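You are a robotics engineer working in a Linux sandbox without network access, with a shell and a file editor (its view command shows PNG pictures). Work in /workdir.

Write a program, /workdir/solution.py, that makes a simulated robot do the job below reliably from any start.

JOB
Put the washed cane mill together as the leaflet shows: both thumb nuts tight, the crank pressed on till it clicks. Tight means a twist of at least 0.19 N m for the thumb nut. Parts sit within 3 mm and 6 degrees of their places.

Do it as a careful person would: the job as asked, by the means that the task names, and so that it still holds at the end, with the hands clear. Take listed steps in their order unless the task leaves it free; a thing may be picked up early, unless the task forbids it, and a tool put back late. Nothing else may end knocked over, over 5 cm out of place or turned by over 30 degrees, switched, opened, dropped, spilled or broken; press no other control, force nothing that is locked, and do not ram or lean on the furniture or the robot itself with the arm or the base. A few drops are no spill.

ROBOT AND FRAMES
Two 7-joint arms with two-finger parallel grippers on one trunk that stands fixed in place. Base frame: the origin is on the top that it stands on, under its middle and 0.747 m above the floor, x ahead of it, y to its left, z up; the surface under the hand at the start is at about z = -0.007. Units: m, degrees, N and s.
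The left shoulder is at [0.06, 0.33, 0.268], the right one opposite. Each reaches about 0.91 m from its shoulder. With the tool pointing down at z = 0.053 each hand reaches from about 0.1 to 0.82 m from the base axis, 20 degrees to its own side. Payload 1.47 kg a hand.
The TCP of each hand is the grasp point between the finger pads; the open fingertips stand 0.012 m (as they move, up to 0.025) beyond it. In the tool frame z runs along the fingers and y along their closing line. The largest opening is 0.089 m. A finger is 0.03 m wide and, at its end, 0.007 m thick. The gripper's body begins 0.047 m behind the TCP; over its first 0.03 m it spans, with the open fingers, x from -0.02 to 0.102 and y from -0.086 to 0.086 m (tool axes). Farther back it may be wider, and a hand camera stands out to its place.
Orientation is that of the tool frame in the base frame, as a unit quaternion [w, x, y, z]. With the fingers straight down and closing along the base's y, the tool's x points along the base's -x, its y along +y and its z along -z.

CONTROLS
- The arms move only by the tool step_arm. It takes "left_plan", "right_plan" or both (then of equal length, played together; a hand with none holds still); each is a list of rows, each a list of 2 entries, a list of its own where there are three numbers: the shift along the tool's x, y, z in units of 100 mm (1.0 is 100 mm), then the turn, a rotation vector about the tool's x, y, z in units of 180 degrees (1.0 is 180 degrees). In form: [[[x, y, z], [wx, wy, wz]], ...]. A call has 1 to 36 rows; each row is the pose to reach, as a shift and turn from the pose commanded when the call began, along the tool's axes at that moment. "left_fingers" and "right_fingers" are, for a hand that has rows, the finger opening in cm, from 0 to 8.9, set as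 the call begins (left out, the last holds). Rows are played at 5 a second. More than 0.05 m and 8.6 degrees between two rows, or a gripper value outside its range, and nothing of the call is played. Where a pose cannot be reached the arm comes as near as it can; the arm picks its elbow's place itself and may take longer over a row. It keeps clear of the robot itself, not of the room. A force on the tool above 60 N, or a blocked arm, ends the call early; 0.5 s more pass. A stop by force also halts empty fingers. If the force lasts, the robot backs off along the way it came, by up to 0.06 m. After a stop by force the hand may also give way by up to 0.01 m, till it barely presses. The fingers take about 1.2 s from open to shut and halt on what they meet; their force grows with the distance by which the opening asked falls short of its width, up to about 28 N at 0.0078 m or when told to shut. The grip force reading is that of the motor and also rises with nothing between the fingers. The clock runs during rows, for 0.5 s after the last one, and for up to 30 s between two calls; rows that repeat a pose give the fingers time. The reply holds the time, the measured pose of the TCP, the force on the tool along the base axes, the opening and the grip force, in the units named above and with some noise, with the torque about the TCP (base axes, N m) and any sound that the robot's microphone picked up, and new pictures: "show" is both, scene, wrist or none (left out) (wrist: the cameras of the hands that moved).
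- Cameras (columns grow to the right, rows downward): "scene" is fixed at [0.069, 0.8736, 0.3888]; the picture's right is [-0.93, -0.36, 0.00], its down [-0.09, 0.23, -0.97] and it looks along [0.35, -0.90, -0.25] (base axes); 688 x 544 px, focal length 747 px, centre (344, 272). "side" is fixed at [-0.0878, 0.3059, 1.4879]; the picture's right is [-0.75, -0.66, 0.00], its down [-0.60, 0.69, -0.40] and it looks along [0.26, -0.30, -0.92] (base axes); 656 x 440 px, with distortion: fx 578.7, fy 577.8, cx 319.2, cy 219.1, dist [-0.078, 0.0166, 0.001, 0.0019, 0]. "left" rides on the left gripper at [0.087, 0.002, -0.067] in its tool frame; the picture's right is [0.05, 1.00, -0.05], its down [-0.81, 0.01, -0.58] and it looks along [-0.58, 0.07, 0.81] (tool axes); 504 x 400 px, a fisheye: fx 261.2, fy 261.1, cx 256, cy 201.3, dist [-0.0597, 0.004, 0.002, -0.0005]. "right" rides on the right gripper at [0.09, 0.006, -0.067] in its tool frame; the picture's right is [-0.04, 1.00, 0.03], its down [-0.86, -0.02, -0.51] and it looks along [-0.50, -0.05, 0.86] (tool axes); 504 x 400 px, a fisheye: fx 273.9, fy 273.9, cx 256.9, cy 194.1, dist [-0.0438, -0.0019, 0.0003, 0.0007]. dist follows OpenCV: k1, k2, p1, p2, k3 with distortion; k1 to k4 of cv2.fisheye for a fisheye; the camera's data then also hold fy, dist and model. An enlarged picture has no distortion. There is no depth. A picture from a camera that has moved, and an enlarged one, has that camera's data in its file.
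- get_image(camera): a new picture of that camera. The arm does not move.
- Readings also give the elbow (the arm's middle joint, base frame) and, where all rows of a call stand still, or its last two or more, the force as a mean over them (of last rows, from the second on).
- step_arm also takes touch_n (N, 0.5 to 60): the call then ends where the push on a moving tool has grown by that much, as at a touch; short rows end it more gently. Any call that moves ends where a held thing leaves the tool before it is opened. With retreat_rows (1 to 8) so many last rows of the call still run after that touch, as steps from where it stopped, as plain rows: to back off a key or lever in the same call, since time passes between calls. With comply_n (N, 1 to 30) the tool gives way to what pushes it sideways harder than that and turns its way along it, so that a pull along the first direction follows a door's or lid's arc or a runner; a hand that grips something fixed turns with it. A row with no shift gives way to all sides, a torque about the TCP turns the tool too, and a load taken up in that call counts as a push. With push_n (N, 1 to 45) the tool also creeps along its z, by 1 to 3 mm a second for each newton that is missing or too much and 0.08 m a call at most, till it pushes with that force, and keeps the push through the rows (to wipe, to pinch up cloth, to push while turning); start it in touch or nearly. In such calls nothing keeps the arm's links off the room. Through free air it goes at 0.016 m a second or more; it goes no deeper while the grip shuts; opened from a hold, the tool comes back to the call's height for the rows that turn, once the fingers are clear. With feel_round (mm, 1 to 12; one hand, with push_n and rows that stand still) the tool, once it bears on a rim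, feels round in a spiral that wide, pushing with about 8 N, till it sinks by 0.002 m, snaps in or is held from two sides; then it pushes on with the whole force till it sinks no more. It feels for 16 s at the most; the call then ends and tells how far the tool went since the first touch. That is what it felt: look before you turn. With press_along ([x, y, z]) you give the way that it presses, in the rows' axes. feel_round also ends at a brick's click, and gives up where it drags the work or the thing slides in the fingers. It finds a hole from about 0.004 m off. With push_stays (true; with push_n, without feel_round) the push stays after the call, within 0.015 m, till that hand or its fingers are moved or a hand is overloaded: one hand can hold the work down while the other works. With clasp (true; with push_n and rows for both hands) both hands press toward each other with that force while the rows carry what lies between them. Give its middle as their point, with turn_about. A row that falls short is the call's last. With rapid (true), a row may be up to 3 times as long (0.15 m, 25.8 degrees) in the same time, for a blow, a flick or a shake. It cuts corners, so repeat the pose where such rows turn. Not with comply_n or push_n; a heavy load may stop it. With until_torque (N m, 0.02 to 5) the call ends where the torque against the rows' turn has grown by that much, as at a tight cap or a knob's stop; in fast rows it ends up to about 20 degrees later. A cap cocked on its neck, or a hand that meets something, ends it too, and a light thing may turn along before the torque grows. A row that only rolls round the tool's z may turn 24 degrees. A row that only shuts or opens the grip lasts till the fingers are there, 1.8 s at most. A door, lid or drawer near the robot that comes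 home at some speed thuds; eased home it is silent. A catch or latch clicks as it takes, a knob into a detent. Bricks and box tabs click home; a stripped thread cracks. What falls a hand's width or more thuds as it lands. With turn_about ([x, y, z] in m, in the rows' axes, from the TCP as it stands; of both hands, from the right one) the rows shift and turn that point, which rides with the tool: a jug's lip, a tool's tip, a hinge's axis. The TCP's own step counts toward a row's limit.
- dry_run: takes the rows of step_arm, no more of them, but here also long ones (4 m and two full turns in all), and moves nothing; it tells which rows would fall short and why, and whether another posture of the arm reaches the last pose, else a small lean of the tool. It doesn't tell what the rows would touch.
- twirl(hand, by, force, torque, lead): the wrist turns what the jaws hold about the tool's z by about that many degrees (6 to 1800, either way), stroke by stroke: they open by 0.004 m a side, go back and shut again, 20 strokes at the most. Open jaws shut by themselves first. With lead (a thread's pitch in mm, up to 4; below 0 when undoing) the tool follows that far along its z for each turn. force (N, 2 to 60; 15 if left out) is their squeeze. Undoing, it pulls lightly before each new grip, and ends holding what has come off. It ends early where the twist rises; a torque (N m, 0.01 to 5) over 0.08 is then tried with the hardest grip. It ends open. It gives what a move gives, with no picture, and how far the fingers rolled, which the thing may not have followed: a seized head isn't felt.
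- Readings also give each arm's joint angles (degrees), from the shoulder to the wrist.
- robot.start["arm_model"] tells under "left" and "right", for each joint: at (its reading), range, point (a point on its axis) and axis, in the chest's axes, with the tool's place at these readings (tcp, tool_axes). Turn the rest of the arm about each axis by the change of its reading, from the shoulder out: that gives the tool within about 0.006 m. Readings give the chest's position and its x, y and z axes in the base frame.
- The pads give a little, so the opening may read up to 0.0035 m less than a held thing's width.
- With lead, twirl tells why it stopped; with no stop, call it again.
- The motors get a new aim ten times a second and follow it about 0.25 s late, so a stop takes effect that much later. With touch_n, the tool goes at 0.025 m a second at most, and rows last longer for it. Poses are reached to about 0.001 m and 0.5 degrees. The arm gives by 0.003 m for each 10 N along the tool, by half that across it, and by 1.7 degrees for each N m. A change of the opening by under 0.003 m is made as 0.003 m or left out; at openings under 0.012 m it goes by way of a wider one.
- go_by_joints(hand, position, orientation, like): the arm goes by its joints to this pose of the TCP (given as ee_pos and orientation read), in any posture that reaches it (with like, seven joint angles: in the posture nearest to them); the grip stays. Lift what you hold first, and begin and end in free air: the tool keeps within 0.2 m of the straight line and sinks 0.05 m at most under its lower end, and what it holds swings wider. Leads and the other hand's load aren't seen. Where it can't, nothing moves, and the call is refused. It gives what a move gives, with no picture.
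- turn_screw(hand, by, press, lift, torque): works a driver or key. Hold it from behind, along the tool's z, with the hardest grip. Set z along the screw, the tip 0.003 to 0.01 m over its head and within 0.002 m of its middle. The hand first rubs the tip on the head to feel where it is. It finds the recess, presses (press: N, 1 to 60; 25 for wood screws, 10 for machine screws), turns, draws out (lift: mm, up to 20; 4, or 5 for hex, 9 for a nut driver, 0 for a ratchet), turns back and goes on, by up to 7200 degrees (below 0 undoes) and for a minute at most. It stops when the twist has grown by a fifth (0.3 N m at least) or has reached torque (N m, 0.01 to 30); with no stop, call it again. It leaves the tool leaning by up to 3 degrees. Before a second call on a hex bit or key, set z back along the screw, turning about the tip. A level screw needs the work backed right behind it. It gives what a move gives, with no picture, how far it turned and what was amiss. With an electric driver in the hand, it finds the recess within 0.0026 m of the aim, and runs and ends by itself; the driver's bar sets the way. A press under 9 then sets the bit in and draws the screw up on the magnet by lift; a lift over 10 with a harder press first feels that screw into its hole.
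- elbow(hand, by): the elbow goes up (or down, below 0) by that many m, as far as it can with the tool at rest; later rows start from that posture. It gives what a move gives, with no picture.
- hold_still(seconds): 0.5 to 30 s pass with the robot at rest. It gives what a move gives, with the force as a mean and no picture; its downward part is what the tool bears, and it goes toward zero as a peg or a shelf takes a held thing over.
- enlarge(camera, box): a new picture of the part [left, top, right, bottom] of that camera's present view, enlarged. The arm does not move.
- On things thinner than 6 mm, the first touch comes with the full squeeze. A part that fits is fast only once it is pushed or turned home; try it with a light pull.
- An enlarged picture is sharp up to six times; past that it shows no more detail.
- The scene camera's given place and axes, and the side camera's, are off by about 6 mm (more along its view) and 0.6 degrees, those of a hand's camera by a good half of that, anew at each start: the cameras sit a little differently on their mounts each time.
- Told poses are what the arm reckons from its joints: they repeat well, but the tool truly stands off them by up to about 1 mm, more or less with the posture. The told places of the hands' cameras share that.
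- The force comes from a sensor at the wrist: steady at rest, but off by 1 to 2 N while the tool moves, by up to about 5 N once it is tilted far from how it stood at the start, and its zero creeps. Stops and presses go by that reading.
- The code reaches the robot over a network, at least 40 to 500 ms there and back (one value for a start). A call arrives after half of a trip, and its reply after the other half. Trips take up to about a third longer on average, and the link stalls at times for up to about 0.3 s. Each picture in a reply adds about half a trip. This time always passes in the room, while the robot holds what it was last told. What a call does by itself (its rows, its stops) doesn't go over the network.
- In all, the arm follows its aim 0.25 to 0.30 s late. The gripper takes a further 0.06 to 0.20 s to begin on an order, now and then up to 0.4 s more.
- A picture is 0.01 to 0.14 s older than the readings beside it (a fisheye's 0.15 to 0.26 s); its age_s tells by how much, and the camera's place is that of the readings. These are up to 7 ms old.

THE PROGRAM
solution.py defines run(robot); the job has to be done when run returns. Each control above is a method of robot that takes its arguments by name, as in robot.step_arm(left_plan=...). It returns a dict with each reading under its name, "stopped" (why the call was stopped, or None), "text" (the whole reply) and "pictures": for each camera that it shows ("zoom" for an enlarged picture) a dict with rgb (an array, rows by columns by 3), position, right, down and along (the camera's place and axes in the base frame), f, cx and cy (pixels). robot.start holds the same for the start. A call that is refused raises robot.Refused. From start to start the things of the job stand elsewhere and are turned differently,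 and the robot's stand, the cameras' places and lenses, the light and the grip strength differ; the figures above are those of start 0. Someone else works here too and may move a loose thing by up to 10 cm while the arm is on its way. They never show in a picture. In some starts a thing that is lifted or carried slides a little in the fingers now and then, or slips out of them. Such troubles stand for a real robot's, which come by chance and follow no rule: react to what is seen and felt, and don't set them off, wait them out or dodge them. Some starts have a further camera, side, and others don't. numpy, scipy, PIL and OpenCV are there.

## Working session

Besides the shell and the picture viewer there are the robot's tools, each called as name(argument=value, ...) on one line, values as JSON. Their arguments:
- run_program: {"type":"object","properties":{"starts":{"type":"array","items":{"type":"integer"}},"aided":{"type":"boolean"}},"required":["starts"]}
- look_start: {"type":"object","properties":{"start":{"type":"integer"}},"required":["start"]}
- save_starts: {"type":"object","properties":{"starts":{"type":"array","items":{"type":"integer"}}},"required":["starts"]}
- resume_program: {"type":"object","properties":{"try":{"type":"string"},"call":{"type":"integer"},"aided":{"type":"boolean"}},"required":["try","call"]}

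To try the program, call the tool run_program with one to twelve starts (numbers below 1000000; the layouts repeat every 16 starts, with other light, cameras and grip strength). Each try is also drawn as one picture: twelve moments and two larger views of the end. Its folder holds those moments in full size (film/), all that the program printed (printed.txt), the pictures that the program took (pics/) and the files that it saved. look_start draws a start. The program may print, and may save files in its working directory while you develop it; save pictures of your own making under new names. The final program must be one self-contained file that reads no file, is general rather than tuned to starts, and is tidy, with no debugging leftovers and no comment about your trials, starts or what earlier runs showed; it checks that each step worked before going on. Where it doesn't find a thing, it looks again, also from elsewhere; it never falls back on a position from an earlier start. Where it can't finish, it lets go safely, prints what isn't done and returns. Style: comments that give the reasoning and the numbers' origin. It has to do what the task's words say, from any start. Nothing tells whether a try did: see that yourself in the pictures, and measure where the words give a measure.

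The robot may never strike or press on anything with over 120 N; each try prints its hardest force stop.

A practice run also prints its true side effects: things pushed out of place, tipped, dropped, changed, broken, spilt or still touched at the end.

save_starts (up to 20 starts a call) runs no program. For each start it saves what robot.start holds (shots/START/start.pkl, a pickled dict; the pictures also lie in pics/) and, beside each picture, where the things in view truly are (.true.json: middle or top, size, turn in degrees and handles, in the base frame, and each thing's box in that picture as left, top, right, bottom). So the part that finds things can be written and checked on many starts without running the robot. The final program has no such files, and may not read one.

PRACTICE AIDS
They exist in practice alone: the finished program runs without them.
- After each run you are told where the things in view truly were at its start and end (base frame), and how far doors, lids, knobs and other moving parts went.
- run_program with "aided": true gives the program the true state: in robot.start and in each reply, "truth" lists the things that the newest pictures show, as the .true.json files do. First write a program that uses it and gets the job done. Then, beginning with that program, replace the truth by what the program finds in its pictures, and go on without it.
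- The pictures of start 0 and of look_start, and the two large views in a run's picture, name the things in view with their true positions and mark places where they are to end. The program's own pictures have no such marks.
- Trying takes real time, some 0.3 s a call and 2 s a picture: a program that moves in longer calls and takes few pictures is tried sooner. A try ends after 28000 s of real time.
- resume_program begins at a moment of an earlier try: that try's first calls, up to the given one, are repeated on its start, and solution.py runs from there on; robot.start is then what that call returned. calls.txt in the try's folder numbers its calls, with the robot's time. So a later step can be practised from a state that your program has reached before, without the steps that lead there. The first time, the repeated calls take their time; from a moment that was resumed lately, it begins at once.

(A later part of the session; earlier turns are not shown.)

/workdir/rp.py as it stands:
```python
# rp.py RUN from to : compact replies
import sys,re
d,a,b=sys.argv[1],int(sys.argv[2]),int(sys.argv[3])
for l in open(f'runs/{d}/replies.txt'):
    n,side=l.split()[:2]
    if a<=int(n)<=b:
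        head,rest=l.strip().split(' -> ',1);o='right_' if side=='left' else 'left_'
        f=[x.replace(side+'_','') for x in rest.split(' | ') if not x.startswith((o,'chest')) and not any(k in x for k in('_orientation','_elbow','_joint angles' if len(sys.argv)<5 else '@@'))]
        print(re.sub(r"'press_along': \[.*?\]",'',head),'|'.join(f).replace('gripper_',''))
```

```bash
cd /workdir && cat src/j_job.py
```

```text
# ----------------------------------------------------------------------------
# The job
# ----------------------------------------------------------------------------

HOVER = 0.007       # the last look is taken this far above the first possible touch
GENTLY = 6          # newtons: with the overshoot, just under the 10 that make a part pivot between the pads
FIRMLY = 16         # for a part that its seat already guides; the pads hold about 20
CARRIES = 14        # a step is given up after so many
# A part finds its hole from 0.6 mm off. One camera errs mostly along its line of sight, so the tries (mm) spread that way.
TRIES = ((0, 0), (1, 0), (-1, 0), (2, 0), (-2, 0), (0.5, 0.9), (0.5, -0.9), (-0.5, 0.9), (-0.5, -0.9),
         (1.5, 0.9), (1.5, -0.9), (-1.5, 0.9), (-1.5, -0.9), (3, 0), (-3, 0))
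PITCH = 1.25        # mm: the studs are M8
TIGHT = 0.32        # N m: the 0.19 asked for, and twice the 0.06 by which the wrist's reading scatters in a grip


class Job(Crew):
    def __init__(self, robot):
        super().__init__(robot)
        self.steps = leaflet()
        self.unclear = []       # parts that one picture showed as their twins

    def goal(self, step):
        mill = self.scene.mill
        return pose(mill.T[:3, :3], mill.world(step.place))

    def choose(self, step):
        """The next carry toward this step: straight to its place, by way of the table, or to clear the way."""
        planners = [Planner(self, part) for part in self.scene.loose() if part.kind is step.kind]
        if not planners:
            raise Stuck(f"no {step.kind.name} is to be seen")
        goal = Stop(self.goal(step), planners[0].turns, final=True)
        carry = cheapest(planner.route([goal]) for planner in planners)
        if carry.cost > 2 * HOP + 2:
            for planner in planners:
                self.locate(planner.part)
            carry = cheapest(planner.route([goal], planner.resting_stops()) for planner in planners)
        rests = step.kind.rests + step.kind.falls
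        if not carry.arm:
            # It may have to be turned over by stages, or be brought into the open just as it lies.
            carry = cheapest(planner.route([goal], planner.resting_stops([*rests, planner.part.attitude])) for planner in planners)
        for rest, planner in itertools.product(rests, planners):
            if not carry.arm and rest[2, 2] > planner.part.T[2, 2] + 0.4:
                # In turning a low part over, the pads meet the table before it does. So it is let go 6 mm above it.
                carry = planner.route(planner.resting_stops([rest], above=0.006), planner.resting_stops([planner.part.attitude]))
        wanted = (carry.planner or planners[0]).part
        misses = sum(norm((T[:3, 3] - wanted.middle)[:2]) < 0.04 for arm in self.arms for T in arm.shunned)
        if carry.arm:
            # Where three grasps have failed, a low part is better slid to another spot.
            shove = cheapest(carry.planner.shoves() if misses >= 3 and not wanted.tippy else ())
            return shove if shove.arm else carry
        ends = np.vstack([Body(wanted.shape, T, wanted.size).world(wanted.shape.skin) for T in (wanted.T, goal.T)])
        for other in sorted(set(self.scene.loose()) - {wanted}, key=lambda other: other.distance(ends).min())[:4]:
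            without, mover = Planner(self, wanted, other), Planner(self, other)
            if without.route([goal], without.resting_stops()).arm and (carry := mover.route(mover.resting_stops())).arm:
                return carry
        if (carry := cheapest(planners[0].shoves())).arm:
            return carry
        raise Trouble(f"the fingers can't get at the {step.kind.name}")

    def locate(self, part, view=None):
        """Fits a loose part to a close picture, or to three from all round; returns the move from its former pose."""
        before, middle = part.T, part.middle
        if not (views := self.scene.showing(part, [view] if view else self.views_round(part, (-120, 0, 120)), 0.4)):
            return np.eye(4)
        self.scene.likeness(part, views, give=(0.004, 0.004, 0.001))
        log('locate', part.kind.name, part.likeness, part.seen, (part.middle - middle) / MM, 'tilt', angle(part.T[:3, 2], Z), 'z', (part.bottom - self.scene.level) / MM)  #D
        twin = part if part.certain or part.bottom > self.scene.level + 0.025 else self.scene.true_twin(part, views)
        if not view:
            part.certain = twin.certain = True
        if twin is not part and twin.likeness > LIKELY:
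            self.scene.parts[self.scene.parts.index(part)] = twin
            if view:
                self.unclear.append(twin)
            raise Trouble(f"the {part.kind.name} looks different from near by")
        if part.likeness < FAINT:
            raise Lost(part, "isn't where it was seen")
        part.square_up()
        if part.kind.turns in (1, 2):
            return part.T @ invert(before)
        return shift(part.middle - middle) @ swing(before[:3, 2], part.T[:3, 2], middle)

    def take(self, carry):
        scene, part, arm, grasp, tool = self.scene, carry.planner.part, carry.arm, carry.grasp, carry.tool
        lift = carry.planner.lift(part.T)
        arm.settle(grasp.opening)
        self.travel(arm, shift(lift * Z) @ tool)
        arm.settle()
        self.review(arm, part.middle, part)
        arm.shunned.append(arm.aim)     # till the grasp has worked
        # The last look comes with the pads' corners 15 mm above the part's top: someone may have moved it till then.
        tips = apply(tool, fingertip(grasp.width) * Z)[2] - 0.016 * abs(tool[2, 0])
        for height in (lift, min(part.world(part.shape.skin)[:, 2].max() + 0.015 - tips, lift)):
            if height < lift:
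                arm.move(shift(height * Z) @ tool)
            tool = self.locate(part, arm.close_up(part)) @ tool
            if norm(turn_vector(tool @ invert(carry.tool))) > 6:
                raise Trouble(f"the {part.kind.name} lies otherwise than it seemed")
        # The part has been seen better than when the grasp was chosen: the hand may have to stay a little higher.
        rises = np.arange(0, 0.0021, 0.0005)
        room = scene.room(apply(tool, grasp.hand[:, :3]) + rises[:, None, None] * Z, grasp.hand[:, 3], scene.bodies(part))
        if room.max() < -0.0003:
            raise Trouble(f"there is less room round the {part.kind.name} than it seemed")
        tool = shift(rises[np.argmax(room >= -0.0003)] * Z) @ tool
        arm.move(shift((height - 0.008) * Z) @ tool)
        if arm.feel_down(tool, GENTLY, step=0.004):
            log('touch at pick', (arm.T[:3, 3] - tool[:3, 3]) / MM)  #D
            if arm.T[2, 3] > tool[2, 3] + 0.002:
                raise Trouble(f"the fingers met something on the way to the {part.kind.name}")
            tool = shift(0.001 * Z) @ arm.aim
            arm.move(tool)
        arm.settle(0)
        log('closed', arm.width / MM, 'for', grasp.width / MM, arm.force)  #D
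        if not -0.004 < arm.width - grasp.width < 0.003:
            arm.settle(grasp.opening + max(arm.width - grasp.width, 0))
            raise Lost(part, "isn't between the fingers")
        arm.shunned.pop()
        # The pads have centred the part and squared it up, so it sits as planned.
        arm.held, arm.hold, arm.grasp = part, invert(tool) @ part.T, grasp
        arm.rise(lift)
        self.measure_hold(arm)

    def shove(self, carry):
        part, arm = carry.planner.part, carry.arm
        self.travel(arm, shift(carry.planner.lift(part.T) * Z) @ carry.tool)
        arm.settle(0)
        arm.shunned.append(arm.aim)
        arm.move(shift(np.ptp(part.world(part.shape.skin)[:, 2]) * Z) @ carry.tool)
        if not arm.feel_down(carry.tool, GENTLY, step=0.004):
            arm.play(line(arm.aim, carry.stop.T @ carry.grasp.T, 0.003), touch_n=GENTLY)
        self.scene.forget(part)
        self.withdraw(arm)

    def measure_hold(self, arm):
        """Sees how the part sits in the hand. It can slide along the pads and pivot round their closing line."""
        part, views = arm.held, [arm.close_up(arm.held)]
        part.T = arm.T @ arm.hold
        axes, pivot = arm.T[:3, :3], part.world(arm.grasp.grip.corners.mean(0))

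        def tried(T, freedom=1):
            trial = Part(part.kind, T, part.size)
            self.scene.likeness(trial, views, 0.003 * freedom, (0.002 * freedom, 0.0004, 0.001 * freedom ** 2), (1, 3 * freedom, 2), axes, part)
            return trial

        best = tried(part.T)
        if best.likeness < LIKELY and best.seen:
            reach = norm(part.world(part.shape.hull) - pivot).max()
            views = [arm.look(apply(pose(axes, pivot), reach * np.array([(-1, 0, 0), (0.6, 0, 0.4), (0, 0, 1), (0, 0.5, 0), (0, -0.5, 0)])))]
            moves = [shift(axes @ (x, 0, z)) for x in (-0.005, 0, 0.005) for z in (-0.005, 0, 0.005, 0.01)]
            moves += [turn(axes[:, 1], degrees, pivot) for degrees in np.arange(-120, 121, np.degrees(0.008 / reach))]
            trials = [tried(move @ part.T, freedom) for move in moves for freedom in (1, 2)]
            best = tried(max(trials, key=lambda trial: (trial.likeness - FAINT / 2) * np.sqrt(trial.seen)).T)
        log('hold', best.likeness, best.seen, (best.middle - part.middle) @ axes / MM, turn_vector(best.T @ invert(part.T)) @ axes)  #D
        if best.likeness > FAINT:
            part.T, arm.hold = best.T, invert(arm.T) @ best.T

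    def held_costs(self, arm, stops, slack):
        """The costs of these stops' poses for the held part, as it sits in the fingers now."""
        planner, grasp = Planner(self, arm.held), Grasp(arm.grasp.grip, invert(arm.hold), arm.grasp.width)
        return np.concatenate([planner.costs(arm, stop, grasp, slack) for stop in stops])

    def best_pose(self, arm, stops, slack=0.0012):
        costs = self.held_costs(arm, stops, slack)
        if np.isinf(costs.min()):
            raise Refusal(f"the {arm.held.kind.name} can't be put there as it is held")
        return np.concatenate([stop.poses for stop in stops])[costs.argmin()]

    def bring(self, arm, stops, slack=0.0012):
        """Carries the held part to above the best of these stops, and returns the pose that it is to have there."""
        T = self.best_pose(arm, stops, slack)
        self.travel(arm, shift(Planner(self, arm.held).lift(T) * Z) @ T @ invert(arm.hold))
        arm.settle()
        self.measure_hold(arm)
        self.review(arm, T[:3, 3], arm.held)
        return self.best_pose(arm, [Stop(T, 1)], slack)

    def let_go(self, arm):
        part, arm.held = arm.held, None
        arm.settle(arm.grasp.opening)
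        return part

    def set_down(self, arm, stops, slack=0.002):
        part, T = arm.held, self.bring(arm, stops, slack)
        early = arm.feel_down(shift(0.012 * Z) @ T @ invert(arm.hold), GENTLY, step=0.005)
        if not early:
            arm.settle()
            self.measure_hold(arm)
            arm.move(shift(0.004 * Z) @ T @ invert(arm.hold))
            if not arm.feel_down(shift(-0.014 * Z) @ T @ invert(arm.hold), 3):
                raise Trouble(f"nothing bears the {part.kind.name}")
        elif part.bottom > self.scene.level + 2 * part.radius:
            arm.shunned.append(arm.aim)
            raise Trouble(f"something is in the {part.kind.name}'s way")
        log('down', (arm.held.T[:3, 3] - T[:3, 3]) / MM, arm.force)  #D
        self.let_go(arm)
        part.T = shift((self.scene.level - part.bottom) * Z) @ part.T
        self.withdraw(arm)
        if early:
            raise Lost(part, "hung lower in the fingers than it seemed")

    def withdraw(self, arm):
        height = self.scene.ceiling - min(arm.T[2, 3] - 0.03, arm.held.bottom if arm.held else np.inf)
        if height > 0.003:
            arm.rise(height)

    def as_seen(self, arm, step, T):
        """The arm stands up to a millimetre off its readings, and its camera with it.
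        So the place is found again in that camera, from the mill round it."""
        scene = self.scene
        plate = next(s for s in self.steps if s.kind is TOP_PLATE)
        on_plate = plate.part and step.kind in (BUSH, CRANK)
        host, nominal = (plate.part, self.goal(plate)) if on_plate else (scene.mill, scene.mill.T)
        seen, view = Part(host.kind, nominal, host.size), arm.look(ball(T[:3, 3], 0.065))
        support = fit(seen, [view], scene.bodies(host), 0.003, (0.001, 0.001, 0.0005), (0.15, 0.15, 0.3))
        log('host', support, seen.seen, ((seen.T @ invert(nominal) @ T)[:3, 3] - T[:3, 3]) / MM)  #D
        place = seen.T @ invert(nominal) @ T if support > 0.45 and seen.seen > 50 else T
        # By the slots, the edges along the mill's front are rounded and gleam: only those across it can be trusted.
        return T @ shift((invert(T) @ place)[0, 3] * X) if step.kind in (FEED_PLATE, CHUTE) else place

    def fit_part(self, arm, step, stop):
        scene, part, aside = self.scene, arm.held, np.zeros(3)
        if step.kind is SHORT_ROLLER:
            # Its teeth must meet the gaps of the middle roller's, and its body passes those by only a millimetre.
            middle = next(s.part for s in self.steps if s.kind is LONG_ROLLER)
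            stop = Stop(stop.T @ turn(Z, 180 / TEETH - bearing(middle.T[:3, 0] @ scene.mill.T[:3, :3])), TEETH, final=True)
            aside = 0.004 * np.sign(step.place[0]) * scene.mill.T[:3, 0]
        T = self.bring(arm, [stop])
        above = shift((step.rims[0] * part.size * MM + HOVER) * Z)
        arm.move(shift(aside + (part.T[2, 3] - T[2, 3]) * Z) @ T @ invert(arm.hold))
        arm.move(shift(aside) @ above @ T @ invert(arm.hold))
        arm.sounds = ""
        place = self.insert(arm, step, T)
        if step.kind is NUT:
            self.screw_on(arm, place)
        elif step.kind is CRANK:
            self.press_on(arm, place)
        else:
            self.let_go(arm)
            arm.rise(0.035)
            if not self.sits(part, place, [arm.close_up(part)]):
                self.withdraw(arm)
                if not self.sits(part, place, self.views_round(part)):
                    raise Trouble(f"the {part.kind.name} sits askew") if part.likeness > FAINT else Lost(part, "fell out")
        # From here on, the drawing tells its place better than the pictures do.
        part.T = pose((swing(part.T[:3, 2], T[:3, 2]) @ part.T)[:3, :3], T[:3, 3])
        step.part, part.fitted = part, True
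        self.withdraw(arm)

    def lower(self, arm, aim, home, unloaded):
        """Goes down while the part still sinks, since a chamfer often gives way just as the touch ends the move.
        The hand yields to sideways force, whose friction would hold the part up."""
        before = np.inf
        while home < arm.held.T[2, 3] < before - 0.0004:
            before, (x, y, _) = arm.held.T[2, 3], GIVE * (arm.force - unloaded)
            arm.feel_down(shift((x, y, aim - before)) @ arm.aim, GENTLY)
            log('in', (arm.held.T[2, 3] - home) / MM, (arm.force - unloaded) @ arm.T[:3, :3])  #D

    def twists(self, arm, T):
        """Up to four turns of 15 degrees, the way that the hand has more room for, round the held part's axis."""
        heading = bearing((arm.held.T @ invert(T))[:3, 0])
        free = np.isfinite(self.held_costs(arm, [Stop(turn(Z, heading, T[:3, 3]) @ T, 24)], 0.002))
        count, way = max((np.cumprod(free[way::way][:4]).sum(), way) for way in (1, -1))
        return (turn(Z, 15 * way, arm.held.T[:3, 3]) for _ in range(count))

    def insert(self, arm, step, T):
        """Lowers the held part into its place, which it returns. Where it meets a rim, it tries again close by."""
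        part = arm.held
        rims = T[2, 3] + step.rims * part.size * MM
        clear = rims[0] + 0.003
        for x, y in TRIES:
            self.measure_hold(arm)
            place, across = self.as_seen(arm, step, self.best_pose(arm, [Stop(T, 1)], 0.002)), arm.T[:3, 1]
            arm.move(shift((x * np.cross(Z, across) + y * across) * MM + (clear - T[2, 3]) * Z) @ place @ invert(arm.hold))
            log('try', (x, y))  #D
            aim, home, unloaded = place[2, 3] + step.aim * MM, place[2, 3] + step.proud * MM, arm.force
            self.lower(arm, aim, home, unloaded)
            # Twisting takes up the friction, so that a round part slides down its chamfer.
            # Besides, a bush isn't quite round: it binds in its hole over 35 degrees of a quarter turn.
            for twist in () if step.kind.turns else self.twists(arm, T):
                if part.T[2, 3] > home:
                    log('twist')  #D
                    arm.press(4, unloaded, twist @ arm.aim)
                    self.lower(arm, aim, home, unloaded)
            # Once its seat guides it, a part may be pushed harder. In a snug seat it creeps down by a millimetre a push.
            before = rims[0] - 0.005
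            while (place[2, 3] - 0.001 if step.snug else home) < part.T[2, 3] < before - 0.0005:
                before = part.T[2, 3]
                arm.press(FIRMLY, unloaded)
                log('firm', (before - place[2, 3]) / MM, (part.T[2, 3] - place[2, 3]) / MM)  #D
                self.lower(arm, aim, home, unloaded)
            # The hand may also have got down because the part gave way in the fingers.
            self.measure_hold(arm)
            if part.T[2, 3] < home + 0.0007 and angle(part.T[:3, 2], Z) < 5:
                return place
            # A bush stays on its axle for the next try: wedged in the top plate, it could lift that off the studs.
            clear = min(rims[rims > part.T[2, 3] - 0.004], default=rims[0]) + 0.003
            arm.rise(clear - (arm.aim @ arm.hold)[2, 3])
        raise Trouble(f"the {step.kind.name} won't go in")

    def screw_on(self, arm, place):
        """Turns the nut down till the wrist feels it tight. One that binds early or never bites is taken off again."""
        nut, arm.held = arm.held, None
        if norm(arm.hold[:2, 3]) > 0.001 or angle(arm.hold[:3, 2], -Z) > 2:
            # It has shifted in the fingers, but the wrist has to turn round the stud.
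            arm.settle(arm.grasp.opening)
            arm.hold = invert(arm.grasp.T)
            tool = pose(place[:3, :3], nut.T[:3, 3]) @ arm.grasp.T
            arm.move(turn(Z, bearing(arm.T[:3, 0]) - bearing(tool[:3, 0]), tool[:3, 3]) @ tool)
        set_on = arm.aim  #D
        rolled = 0
        while True:
            reply = arm.call("twirl", hand=arm.side, by=720, force=15, torque=TIGHT, lead=PITCH)
            rolled, proud = rolled + reply["fingers rolled"], (arm.T @ arm.hold)[2, 3] - place[2, 3]
            log('twirl', reply['stopped'], rolled, ((arm.T @ arm.hold)[:3, 3] - place[:3, 3]) / MM, arm.sounds)  #D
            if reply["stopped"] or proud < -0.003 or rolled > 3600:
                break
        if "torque asked for" in (reply["stopped"] or "") and proud < 0.003:
            nut.T = place
            return
        for _ in range(int(rolled // 720) + 2):
            arm.call("twirl", hand=arm.side, by=-720, force=25, lead=-PITCH)
            log('undo', arm.width, (arm.T[2, 3] - set_on[2, 3]) / MM)  #D
            if arm.width < arm.grasp.width + GAP * MM:
                arm.held = nut
                raise Trouble("the thumb nut didn't run down its thread")
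        raise Stuck("a thumb nut neither gets tight nor comes off")

    def press_on(self, arm, place):
        """The crank has been threaded on by its arm. For a straight push, the shut fingertips press on top of its hub."""
        crank = self.let_go(arm)
        arm.rise(0.04)
        arm.settle(0)
        on_top = pose((swing(arm.aim[:3, 2], -Z) @ arm.aim)[:3, :3], place[:3, 3] + (HUB * crank.size * MM + fingertip(0)) * Z)
        # The arm gives by up to 0.8 mm a newton, so it has to aim deep. Catches take 42 N at the most.
        for force in (20, 32, 44, 53):
            arm.move(shift(0.016 * Z) @ on_top)
            arm.feel_down(shift(-0.045 * Z) @ on_top, force, step=0.0015)
            arm.aim = arm.T
            log('press', force, (arm.T[:3, 3] - on_top[:3, 3]) / MM, arm.sounds, arm.force)  #D
            if "snap" in arm.sounds or "click" in arm.sounds:
                break
        else:
            self.withdraw(arm)
            self.sits(crank, place, self.views_round(crank))
            raise Trouble("the crank didn't click") if crank.likeness > FAINT else Lost(crank, "fell off")
        crank.fitted = True
        if not any(self.attempt(self.clear_hands, functools.partial(self.set_crank, arm, crank, place)) for _ in range(4)):
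            raise Stuck("the crank has clicked, but isn't seen to stand as the leaflet shows")

    def set_crank(self, arm, crank, place):
        """Looks at the fitted crank. If it doesn't point the right way, the open fingers sweep it round, and shut to centre it."""
        if self.sits(crank, place, self.views_round(crank)):
            return
        if crank.likeness > FAINT:
            off = bearing(crank.T[:3, 0] @ place[:3, :3])
            arcs = [np.array([place @ turn(Z, degrees) @ arm.grasp.T @ flip for degrees in np.linspace(off, 0, int(abs(off) / 3) + 2)])
                    for flip in spins(2)]
            arc = min(arcs, key=lambda arc: np.abs(arm.posture(arc)[0][:, 6]).max())
            self.travel(arm, shift(0.1 * Z) @ arc[0])
            arm.settle(arm.grasp.width + 4 * GAP * MM)
            arm.move(arc[0])
            if not arm.play(arc[1:], touch_n=WARILY)["stopped"]:
                arm.settle(0)
                arm.settle(arm.grasp.width + 4 * GAP * MM)
            self.withdraw(arm)
        raise Trouble("the crank didn't point to the right post")

    def views_round(self, part, sides=(-50, 50)):
        front = -self.scene.mill.T[:3, 1]
        return [self.stand_over(part.middle, 0.38, Z + 0.6 * turn(Z, side)[:3, :3] @ front).close_up(part) for side in sides]

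    def sits(self, part, place, views):
        """Whether the pictures show the part in its place, with a margin to the job's 3 mm and 6 degrees."""
        if self.scene.likeness(part, views, give=(0.001, 0.001, 0.003), lean=(2, 2, 5)) < LIKELY and len(views) > 1:
            # It may lean in its seat, or have swung round its axle, where no search of the table would find it.
            leans, headings = ([0], range(-180, 180, 4)) if part.kind is CRANK else (range(-14, 15, 7), [0])
            askew = [Part(part.kind, shift(up * Z) @ turn(degrees, about=place[:3, 3]) @ place, part.size)
                     for degrees in itertools.product(leans, leans, headings) for up in (0.002, 0.009)]
            best = max(part, *askew, key=lambda trial: self.scene.likeness(trial, views, instead_of=part))
            part.T, part.likeness = best.T, best.likeness
        log('sits', part.kind.name, part.likeness, part.seen, (part.T[:3, 3] - place[:3, 3]) / MM, part.turned_from(place))  #D
        # A roller that leans by 2 degrees is 3 mm off at its teeth, and in its neighbour's way.
        straight = angle(part.T[:3, 2], Z) < 2 if part.kind.turns == TEETH else part.turned_from(place) < 5
        return part.likeness > FAINT and norm(part.T[:3, 3] - place[:3, 3]) < 0.0028 and straight

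    def advance(self, step):
        """Makes one carry toward this step."""
        while self.unclear:
            self.locate(self.unclear.pop())
        self.seek()
        for _ in range(2):
            if not any(part.kind is step.kind for part in self.scene.loose()):
                self.survey(fallen=True)
        self.checkpoint()  #D
        carry = self.choose(step)
        log('== carry', step.name, '|', carry.planner.part.kind.name, carry.planner.part.middle / MM, carry.arm.side, 'cost', carry.cost, 'w', carry.grasp.grip.width, 'lean', angle(carry.tool[:3, 2], -Z), angle((carry.stop.T @ carry.grasp.T)[:3, 2], -Z), 'final' if carry.stop.final else carry.stop.T[:3, 3])  #D
        if not carry.grasp.width:
            return self.shove(carry)
        self.take(carry)
        if carry.stop.final:
            self.fit_part(carry.arm, step, carry.stop)
        else:
            self.set_down(carry.arm, [carry.stop])

    def clear_hands(self):
        for arm in self.arms:
            self.withdraw(arm)
            if part := arm.held:
                try:
                    self.set_down(arm, Planner(self, part).resting_stops(), slack=0.004)
                except Refusal:
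                    # It can't be laid flat as it is held, so it is lowered as it hangs.
                    self.set_down(arm, Planner(self, part).resting_stops([part.attitude], above=0.004), slack=0.004)

    def attempt(self, *actions):
        """Does these things in turn, and tells whether all went well."""
        try:
            for action in actions:
                action()
        except Trouble as trouble:
            print("Setback:", trouble)
            log('TROUBLE', trouble)  #D
            if isinstance(trouble, Lost):
                self.scene.forget(trouble.part)
            return False
        return True

    def park_both(self):
        """The arm that is further out goes first, since the other may have to swing past its place."""
        for arm in sorted(self.arms, key=lambda arm: -arm.T[1, 3] * np.sign(arm.shoulder[1])):
            self.park(arm)

    def look_round(self):
        self.park_both()
        self.find_mill()
        self.calibrate()
        self.survey()

    def assemble(self):
        if not any(self.attempt(self.look_round) for _ in range(3)):
            return
        for step in self.steps:
            for _ in range(CARRIES):
                if not step.part:
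                    self.attempt(self.clear_hands, functools.partial(self.advance, step))
            if not step.part:
                return

    def finish(self):
        if not any(self.attempt(self.clear_hands, self.park_both) for _ in range(3)):
            print("Not done: hands clear")
        for step in self.steps:
            if not step.part:
                print("Not done:", step.name)


def run(robot):
    job = Job(robot)
    try:
        job.assemble()
    except Stuck as reason:
        print("Stopped:", reason)
    finally:
        job.finish()
```

```bash
cd /workdir && python3 rp.py 037_start28 391 396 | cut -c1-400; cat vv.py | head -30; ls runs/037_start28/pics | awk -F_ '{print $1}' | sort -u | tr '\n' ' ' | cut -c1-1500
```

```text
391 left step_arm {'touch_n': 8} t: 639.9|ee_pos: [0.4998, 0.5196, 0.1453]|ft_force: [0.7, 0.3, -0.1]|torque: [-0.07, 0.1, -0.01]|width: 0.0176|force: 0.1|left joints allow a turn about the tool's z of: [180.0, -170.0]
392 left step_arm {'touch_n': 6} t: 642.1|ee_pos: [0.4992, 0.5198, 0.1166]|ft_force: [1.0, 0.2, -0.1]|torque: [-0.06, 0.14, 0.0]|width: 0.0176|force: 0.0|left joints allow a turn about the tool's z of: [190.0, -170.0]
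393 left step_arm {'left_fingers': 0.0} t: 643.5|ee_pos: [0.4992, 0.5198, 0.1165]|ft_force: [0.7, 0.2, -0.2]|mean force: [0.84, 0.13, -0.07]|torque: [-0.05, 0.12, -0.01]|width: 0.0115|force: 27.8|left joints allow a turn about the tool's z of: [190.0, -170.0]
395 left go_by_joints {} t: 648.6|ee_pos: [0.4468, 0.4024, 0.335]|ft_force: [2.2, -0.2, 0.1]|torque: [0.0, 0.29, 0.11]|width: 0.0|force: 22.4
396 left step_arm {'left_fingers': 8.9} t: 650.8|ee_pos: [0.447, 0.4024, 0.3351]|ft_force: [2.2, -0.2, -0.4]|mean force: [2.16, -0.2, -0.43]|torque: [0.03, 0.26, 0.1]|width: 0.0888|force: 0.1|left joints allow a turn about the tool's z of: [240.0, -210.0]
# vv.py RUN call call ... : tile the zooms of these calls (upright)
import sys,glob,os,pickle,cv2,numpy as np
d='runs/'+sys.argv[1]; R=[]
with open(d+'/views.pkl','rb') as h:
    while True:
        try: R.append(pickle.load(h))
        except EOFError: break
F=sorted(glob.glob(d+'/pics/*_zoom.png'),key=lambda f:int(os.path.basename(f).split('_')[0]))
ims=[]
for c in map(int,sys.argv[2:]):
    r=min(R,key=lambda r:abs(r['call']-c)); im=cv2.resize(cv2.imread(F[r['n']-1])[::-1,::-1],(330,330),interpolation=cv2.INTER_AREA)
    cv2.putText(im,str(r['call']),(5,20),0,.6,(255,0,255),2); ims.append(im)
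n=len(ims) if len(ims)<=4 else (len(ims)+1)//2
while len(ims)%n: ims.append(0*ims[0])
cv2.imwrite('v/a.png',np.vstack([np.hstack(ims[i:i+n]) for i in range(0,len(ims),n)]))
000 010 011 015 019 022 026 029 033 036 044 048 051 055 058 062 065 072 073 074 075 078 079 080 081 085 086 087 088 092 093 094 095 098 099 100 101 105 106 107 108 116 117 118 119 122 123 124 125 129 130 131 132 135 136 137 138 142 143 144 145 148 149 150 151 161 162 165 170 174 175 178 179 187 191 197 199 204 205 206 207 210 211 212 213 218 220 226 229 230 231 234 235 252 255 263 267 275 276 277 279 288 289 290 291 294 295 296 297 301 302 305 310 313 317 318 326 329 335 336 338 343 346 350 351 354 357 362 365 370 373 374 377 378 382 385 389 395 403 407 408 410 416 419 423 432 434 441 442 443 444 447 448 449 450 454 455 456 457 460 461 462 463 466 467 468 469 472 473 474 475 478 479 480 481 484 485 486 487 490 491 492 493 496 497 498 499 506 507 508 509 512 513 514 515 518 519 520 521 524 525 526 527 530 531 532 533 536 537 538 539 546 547 548 549 552 553 554 555 558 559 560 561 564 565 566 567 570 571 572 573 576 577 578 579 586 587 588 589 592 593 594 595 598 599 600 601 604 605 606 607 610 611 612 613 616 617 618 619 627 628 629 630 633 634 635 636 639 640 641 642 648 649 650 651 654 655 656 657 660 661 662 663 668 669 670 671 674 675 676 677 682 683 684 685 688 689 690 691 694 695 696 697 700 701 702 703 707 708 709 710 713 714 715 716 719 720 721 722 725 726 727 728 731 732 733 734 737 738 739 740 746 747 748 749 752 753 754 755 758 759 760 761 764 765 766 767 770 771 772 773 777 778 779 780 786 787 788 789 792 793 794 795 798 799 800 801 804 805 806 807 810 811 812 813 
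```

View /workdir/runs/037_start28/film.png

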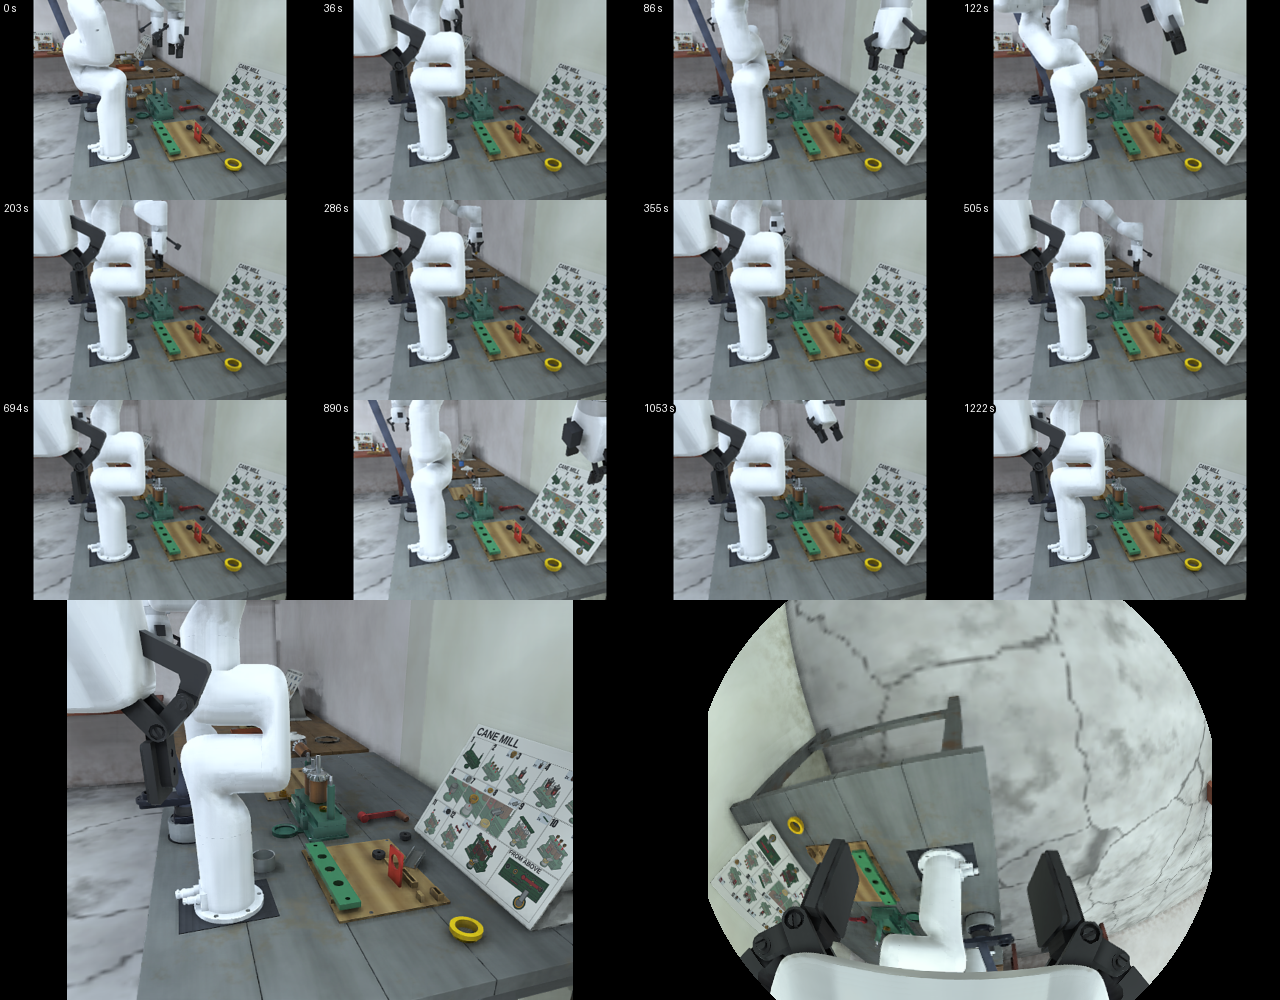

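```bash
cd /workdir && cat src/i_crew.py; grep -n "394" runs/037_start28/replies.txt | head -3 | cut -c1-600; ls runs/037_start28 runs/037_start28/film
```

```text
# ----------------------------------------------------------------------------
# Getting about, and looking round
# ----------------------------------------------------------------------------

AMPLE = 0.008                   # clearance for a swing: arm_model is good to 6 mm
SIGHT = unit((-0.36, 0, 1))     # in the tool frame: 20 degrees off the tool, it passes clear of the open fingers
ATTITUDES = np.array([turn(Z, side) @ turn(Y, slant) @ turn(Z, heading - side) @ DOWN @ swing(SIGHT, Z)
                      for slant in (0, 15, 30, 45) for side in range(0, 360 if slant else 1, 30)
                      for heading in range(0, 360, 15)])


class Crew:
    """The two arms in their scene. One works at a time, while the other waits out at its side."""

    def __init__(self, robot):
        self.arms, self.scene = [Arm(robot, side) for side in ("left", "right")], Scene()

    def clearance(self, arm, poses):
        """The narrowest gap round the arm and its load in these poses, counted up to what is ample."""
        middles, radii = arm.balls(poses, arm.width)
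        elbow_room = arm.elbow_room(middles, radii).min()
        if arm.held:
            load = apply(arm.hold, arm.held.shape.skin * arm.held.size * MM)
            middles, radii = np.concatenate([middles, apply(poses, load)], axis=-2), np.r_[radii, [0.003] * len(load)]
        return min(elbow_room + AMPLE, self.scene.room(middles, radii, self.scene.bodies(arm.held), enough=AMPLE).min())

    def swing(self, arm, T):
        """Swings over to T: directly if that way is free, else with the hand held out level on the way."""
        def clearance(stops):
            postures = [arm.joints] + [arm.posture(stop)[0] for stop in stops]
            way = [arm.tool_at(joints) for a, b in itertools.pairwise(postures) for joints in np.linspace(a, b, 14)[1:]]
            return self.clearance(arm, np.array(way[:-1]))

        # Held out further inward than 55 degrees, the hand would meet the pole between the arms.
        outward = np.sign(arm.shoulder[1])
        azimuths = [outward * max(outward * azimuth, -55) for azimuth in (arm.joints[0], arm.posture(T)[0][0])]
        near, far = ([arm.held_out(azimuth, radius) for azimuth in azimuths] for radius in (0.3, 0.42))
        ways = [[T], *([stop, T] for stop in near + far), [*near, T], [*far, T]]
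        while len(ways) > 3:
            stops = next((way for way in ways if clearance(way) == AMPLE), None) or max(ways, key=clearance)
            if len(stops) > 1 or clearance(stops) < AMPLE: log('via', len(stops), clearance(stops) / MM)  #D
            with contextlib.suppress(Refusal):
                for stop in stops:
                    arm.swing_to(stop)
                return
            ways = [way for way in ways if way is not stops]
        arm.shunned.append(T)
        raise Refusal("the arm finds no way there")

    def park(self, arm):
        """Turned out a little further than sideways, the arm also has its shoulder's bulge out of the other's way."""
        if not arm.parked:
            self.swing(arm, arm.held_out(105 * np.sign(arm.shoulder[1]), 0.42))
            arm.parked = True

    def travel(self, arm, T):
        self.park(self.arms[arm is self.arms[0]])
        arm.parked = False
        self.swing(arm, T)

    def stand_over(self, target, distance, toward=Z, heading=0, arms=None):
        """Brings a camera to look at the target, from as nearly that direction as it can, and returns its arm.
        The hand's heading counts from the line that runs from the shoulder out to the target."""
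        choices = []
        for arm in arms or self.arms:
            poses, back = ATTITUDES.copy(), -ATTITUDES[:, :3, :3] @ SIGHT
            poses[:, :3, 3] = target + distance * back - poses[:, :3, :3] @ arm.mount[:3, 3]
            joints, easy, _ = arm.posture(poses)
            # In degrees off the direction: a twisted wrist, the own shoulder in the picture and a change of arms cost too.
            cramped = np.maximum(0.22 - norm((target + back * 0.28 - arm.shoulder)[:, :2]), 0)
            cost = (angle(back, toward) + np.abs(joints[:, 4]) / 4 + 200 * cramped + 8 * arm.parked
                    + np.abs(wrap(bearing(poses[:, :3, 0]) - bearing(target - arm.shoulder) - heading)) / 6)
            usable = easy & (poses[:, 2, 3] > self.scene.ceiling + 0.012)
            choices += zip(cost[usable], itertools.repeat(arm), poses[usable])
        for _, arm, T in sorted(choices, key=lambda choice: choice[0]):
            if self.clearance(arm, T) == AMPLE:
                with contextlib.suppress(Refusal):
                    self.travel(arm, T)
                    arm.settle(WIDEST)
                    return arm
        raise Trouble("there is no place to look from")

    def find_mill(self):
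        """Looks along the table, from the middle outward, for the mill's base."""
        for y in (0.0, -0.2, 0.2, -0.45, 0.45):
            target = np.array([0.35, y, 0])
            arm = self.stand_over(target, 0.55)
            for _, (mill, *_) in search(arm.look(ball(target, 0.36)[[0, 1, 3, 4]]), [MILL], 0, 1)[:2]:
                view = arm.look(ball(mill.middle, 1.15 * mill.radius))
                for reach in (0.016, 0.006):
                    fit(mill, [view], reach=reach, give=(0.02,) * 3, lean=(1, 1, 10))
                log('mill', y, mill.support, mill.seen, mill.T[:3, 3] / MM, bearing(mill.T[:3, 0]))  #D
                if mill.support > 0.55 and mill.seen > 400:
                    self.scene.mill = mill
                    return
        raise Trouble("the mill's base is nowhere to be seen")

    def calibrate(self):
        """The hands' cameras sit some millimetres off their told places, and the holes leave about one.
        So each camera sees the mill from seven sides, and what makes all views agree is taken as true:
        the cameras' places, the mill's pose and the kit's size."""
        mill, arms, sightings = self.scene.mill, sorted(self.arms, key=lambda arm: arm.parked), []
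        ray = (arms[0].T @ arms[0].mount - mill.T)[:3, 3]
        for arm in arms:
            target = mill.world((0, -25, 50))
            for distance, slant, side, heading in ((0.52, 10, 180, 0), (0.33, 20, 110, 110), (0.48, 45, 100, 110), (0.38, 45, 0, 0),
                                                   (0.30, 20, 0, 0), (0.48, 45, -100, -110), (0.33, 20, -110, -110)):
                toward = (turn(Z, bearing(target - arm.shoulder) + side) @ turn(Y, slant))[:3, 2]
                self.stand_over(target, distance, toward, heading, [arm])
                view = arm.look(ball(mill.middle, 1.05 * mill.radius))
                sightings.append((arm, view, view.T))
            arm.gains = colour_gains([view for owner, view, _ in sightings if owner is arm])
        marks = np.array([(-100, 0, 150), (100, 0, 150), (-100, -50, 40), (100, 30, 40)])

        def unpack(x):
            placed = shift(x[12:15] * MM) @ turn(x[15:18], about=mill.T[:3, 3]) @ level
            return {arm: shift(c[:3] * MM) @ turn(c[3:]) for arm, c in zip(self.arms, (x[:6], x[6:12]))}, placed, 1 + x[18] / 100

        def misfit(x):
            corrections, T, size = unpack(x)
            # One picture can't tell a large mill from a near one: the marks scale about the lens.
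            errors = [seen * size - apply(invert(told @ corrections[arm]) @ T, marks * size * MM) for arm, told, seen in good]
            return np.r_[np.ravel(np.divide(errors, (0.0004, 0.0004, 0.0008))), x[:12] / np.tile([3, 3, 5, 0.4, 0.4, 0.4], 2), x[15:17] / 0.05, x[18] / 3]

        # Kits differ by 5 % in size, and by as much does the distance at which the mill was found.
        for reach, shares in ((0.014, (-0.04, 0, 0.04)), (0.008, (0,)), (0.003, (0,))):
            good = []
            for arm, view, told in sightings:
                seen = max((Part(MILL, shift(share * ray) @ mill.T, mill.size) for share in shares),
                           key=lambda trial: fit(trial, [view], reach=reach, give=(0.02,) * 3, lean=(1, 1, 2)))
                if seen.support > 0.5:
                    good.append((arm, told, apply(invert(view.T), seen.world(marks)) / seen.size))
            log('calib', len(good))  #D
            if any(sum(owner is arm for owner, _, _ in good) < 3 for arm in self.arms):
                raise Trouble("the mill's base doesn't show clearly enough")
            level = shift(mill.T[:3, 3]) @ turn(Z, bearing(mill.T[:3, 0]))
            solution = least_squares(misfit, np.zeros(19), loss="soft_l1", f_scale=1.5)
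            log(solution.x.round(2), 'rms', np.std(solution.fun[:-15]) / 2, np.abs(solution.fun[:-15]).reshape(-1, 12).max(1) / 2)  #D
            corrections, mill.T, mill.size = unpack(solution.x)
            for arm, view, told in sightings:
                arm.correction, view.T = corrections[arm], told @ corrections[arm]

    def survey_views(self, sideways, out):
        """Pictures of the table from six places in two rows, `out` mm off the mill, at about two pixels a millimetre."""
        mill = self.scene.mill
        for x, y in ((-400, -out), (-400, out), (0, out), (0, -out), (400, -out), (400, 130))[::1 if sideways < 0 else -1]:
            arm = self.stand_over(mill.world((x, y, 0)), 0.52, mill.T[:3, :3] @ (sideways, 0.4 if y < 0 else -0.1, 1))
            for dx, dy in itertools.product((-100, 100), (-90, 90)):
                yield arm.look(mill.world([(x + dx + a, y + dy + b, 0) for a in (-135, 135) for b in (-125, 125)]))

    def survey(self, fallen=False):
        """Looks the table over from two sides. While parts are missing, it goes on out to its edges, then from low down."""
        views = []
        for sideways, out in ((0.3, 175), (0.15, 265), (0.6, 175)):
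            views += [*self.survey_views(-sideways, out), *self.survey_views(sideways, out)]
            self.scene.find_leaflet(views)
            self.scene.recognise(views, fallen)
            if not any(map(self.scene.short_of, KINDS)):
                break
            fallen = True

    def review(self, arm, point, *without):
        """Checks that the loose parts within the hand's sweep round a point still lie as they did."""
        for part in self.scene.loose():
            skin = part.world(part.shape.skin)
            if part not in without and norm((skin - point)[:, :2]).min() < 0.13 and arm.faces(skin).all():
                if not self.scene.still_there(part, [arm.close_up(part)]):
                    raise Lost(part, "isn't where it was seen")

    def seek(self):
        """Looks round the places where parts went missing: they may have been moved by 0.1 m, or have rolled."""
        scene = self.scene
        while scene.lost:
            place, views = scene.lost.pop(), []
            for sides in (((0, -0.3), (0, 0.3)), ((-0.3, 0), (0.3, 0))):
                if any(map(scene.short_of, KINDS)):
                    for side in sides:
                        arm = self.stand_over(place, 0.45, (*side, 1))
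                        views += [arm.look(ball(place + (x, y, 0), 0.14)) for x in (-0.07, 0.07) for y in (-0.07, 0.07)]
                    scene.recognise(views, fallen=True)


62:114 right go_by_joints {} -> t: 135.3 | left_ee_pos: [-0.0483, 0.736, 0.3782] | left_orientation: [0.0, 0.61, 0.793, 0.001] | left_ft_force: [0.2, 0.2, 0.2] | left_torque: [-0.01, 0.02, 0.0] | left_gripper_width: 0.0888 | left_gripper_force: 0.0 | left_joint angles: [-104.7, -10.7, -0.2, 103.7, 0.0, 86.8, -0.1] | left_elbow: [0.06, 0.327, 0.566] | right_ee_pos: [0.4013, -0.1312, 0.3942] | right_orientation: [-0.136, 0.927, 0.239, 0.256] | right_ft_force: [-0.5, 0.4, -0.3] | right_torque: [-0.04, -0.09, -0.05] | right_gripper_width: 0.0888 | right_gripper_force: 0.1 | right_joint angles: [25
156:265 left hold_still {'seconds': 0.5} -> t: 394.1 | left_ee_pos: [0.1567, -0.1096, 0.251] | left_orientation: [-0.001, 0.874, -0.486, -0.001] | left_ft_force: [0.2, -0.2, -0.2] | left_mean force: [0.28, -0.15, -0.22] | left_torque: [0.03, 0.01, 0.0] | left_gripper_width: 0.0323 | left_gripper_force: 0.0 | left_joint angles: [73.4, -4.4, 4.0, 118.0, 0.4, 66.5, 19.1] | left_elbow: [0.0651, 0.301, 0.5641] | right_ee_pos: [-0.0487, -0.7356, 0.3786] | right_orientation: [0.001, -0.61, 0.793, 0.0] | right_ft_force: [-0.4, 0.5, 0.5] | right_mean force: [-0.4, 0.45, 0.56] | right_torque: [-0.06, -0
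289:509 left go_by_joints {} -> t: 763.5 | left_ee_pos: [0.4586, 0.08, 0.394] | left_orientation: [0.078, 0.922, -0.246, 0.289] | left_ft_force: [0.7, 0.7, -0.3] | left_torque: [-0.11, 0.06, -0.1] | left_gripper_width: 0.0888 | left_gripper_force: 0.1 | left_joint angles: [32.7, -26.5, 0.0, 129.3, -2.3, 42.4, 4.0] | left_elbow: [-0.0101, 0.3749, 0.554] | right_ee_pos: [-0.0479, -0.736, 0.3781] | right_orientation: [-0.001, -0.609, 0.793, 0.001] | right_ft_force: [-0.8, -0.2, 0.1] | right_torque: [0.02, -0.12, 0.0] | right_gripper_width: 0.0888 | right_gripper_force: 0.1 | right_joint angles: [
runs/037_start28:
calls.txt
ck131.pkl
ck166.pkl
ck185.pkl
ck234.pkl
ck262.pkl
ck293.pkl
ck319.pkl
ck345.pkl
ck384.pkl
ck887.pkl
film
film.png
log.txt
pics
printed.txt
replies.txt
solution.py
start.pkl
views.pkl

runs/037_start28/film:
00_0s.png
01_36s.png
02_86s.png
03_122s.png
04_203s.png
05_286s.png
06_355s.png
07_505s.png
08_694s.png
09_890s.png
10_1053s.png
11_1222s.png
```

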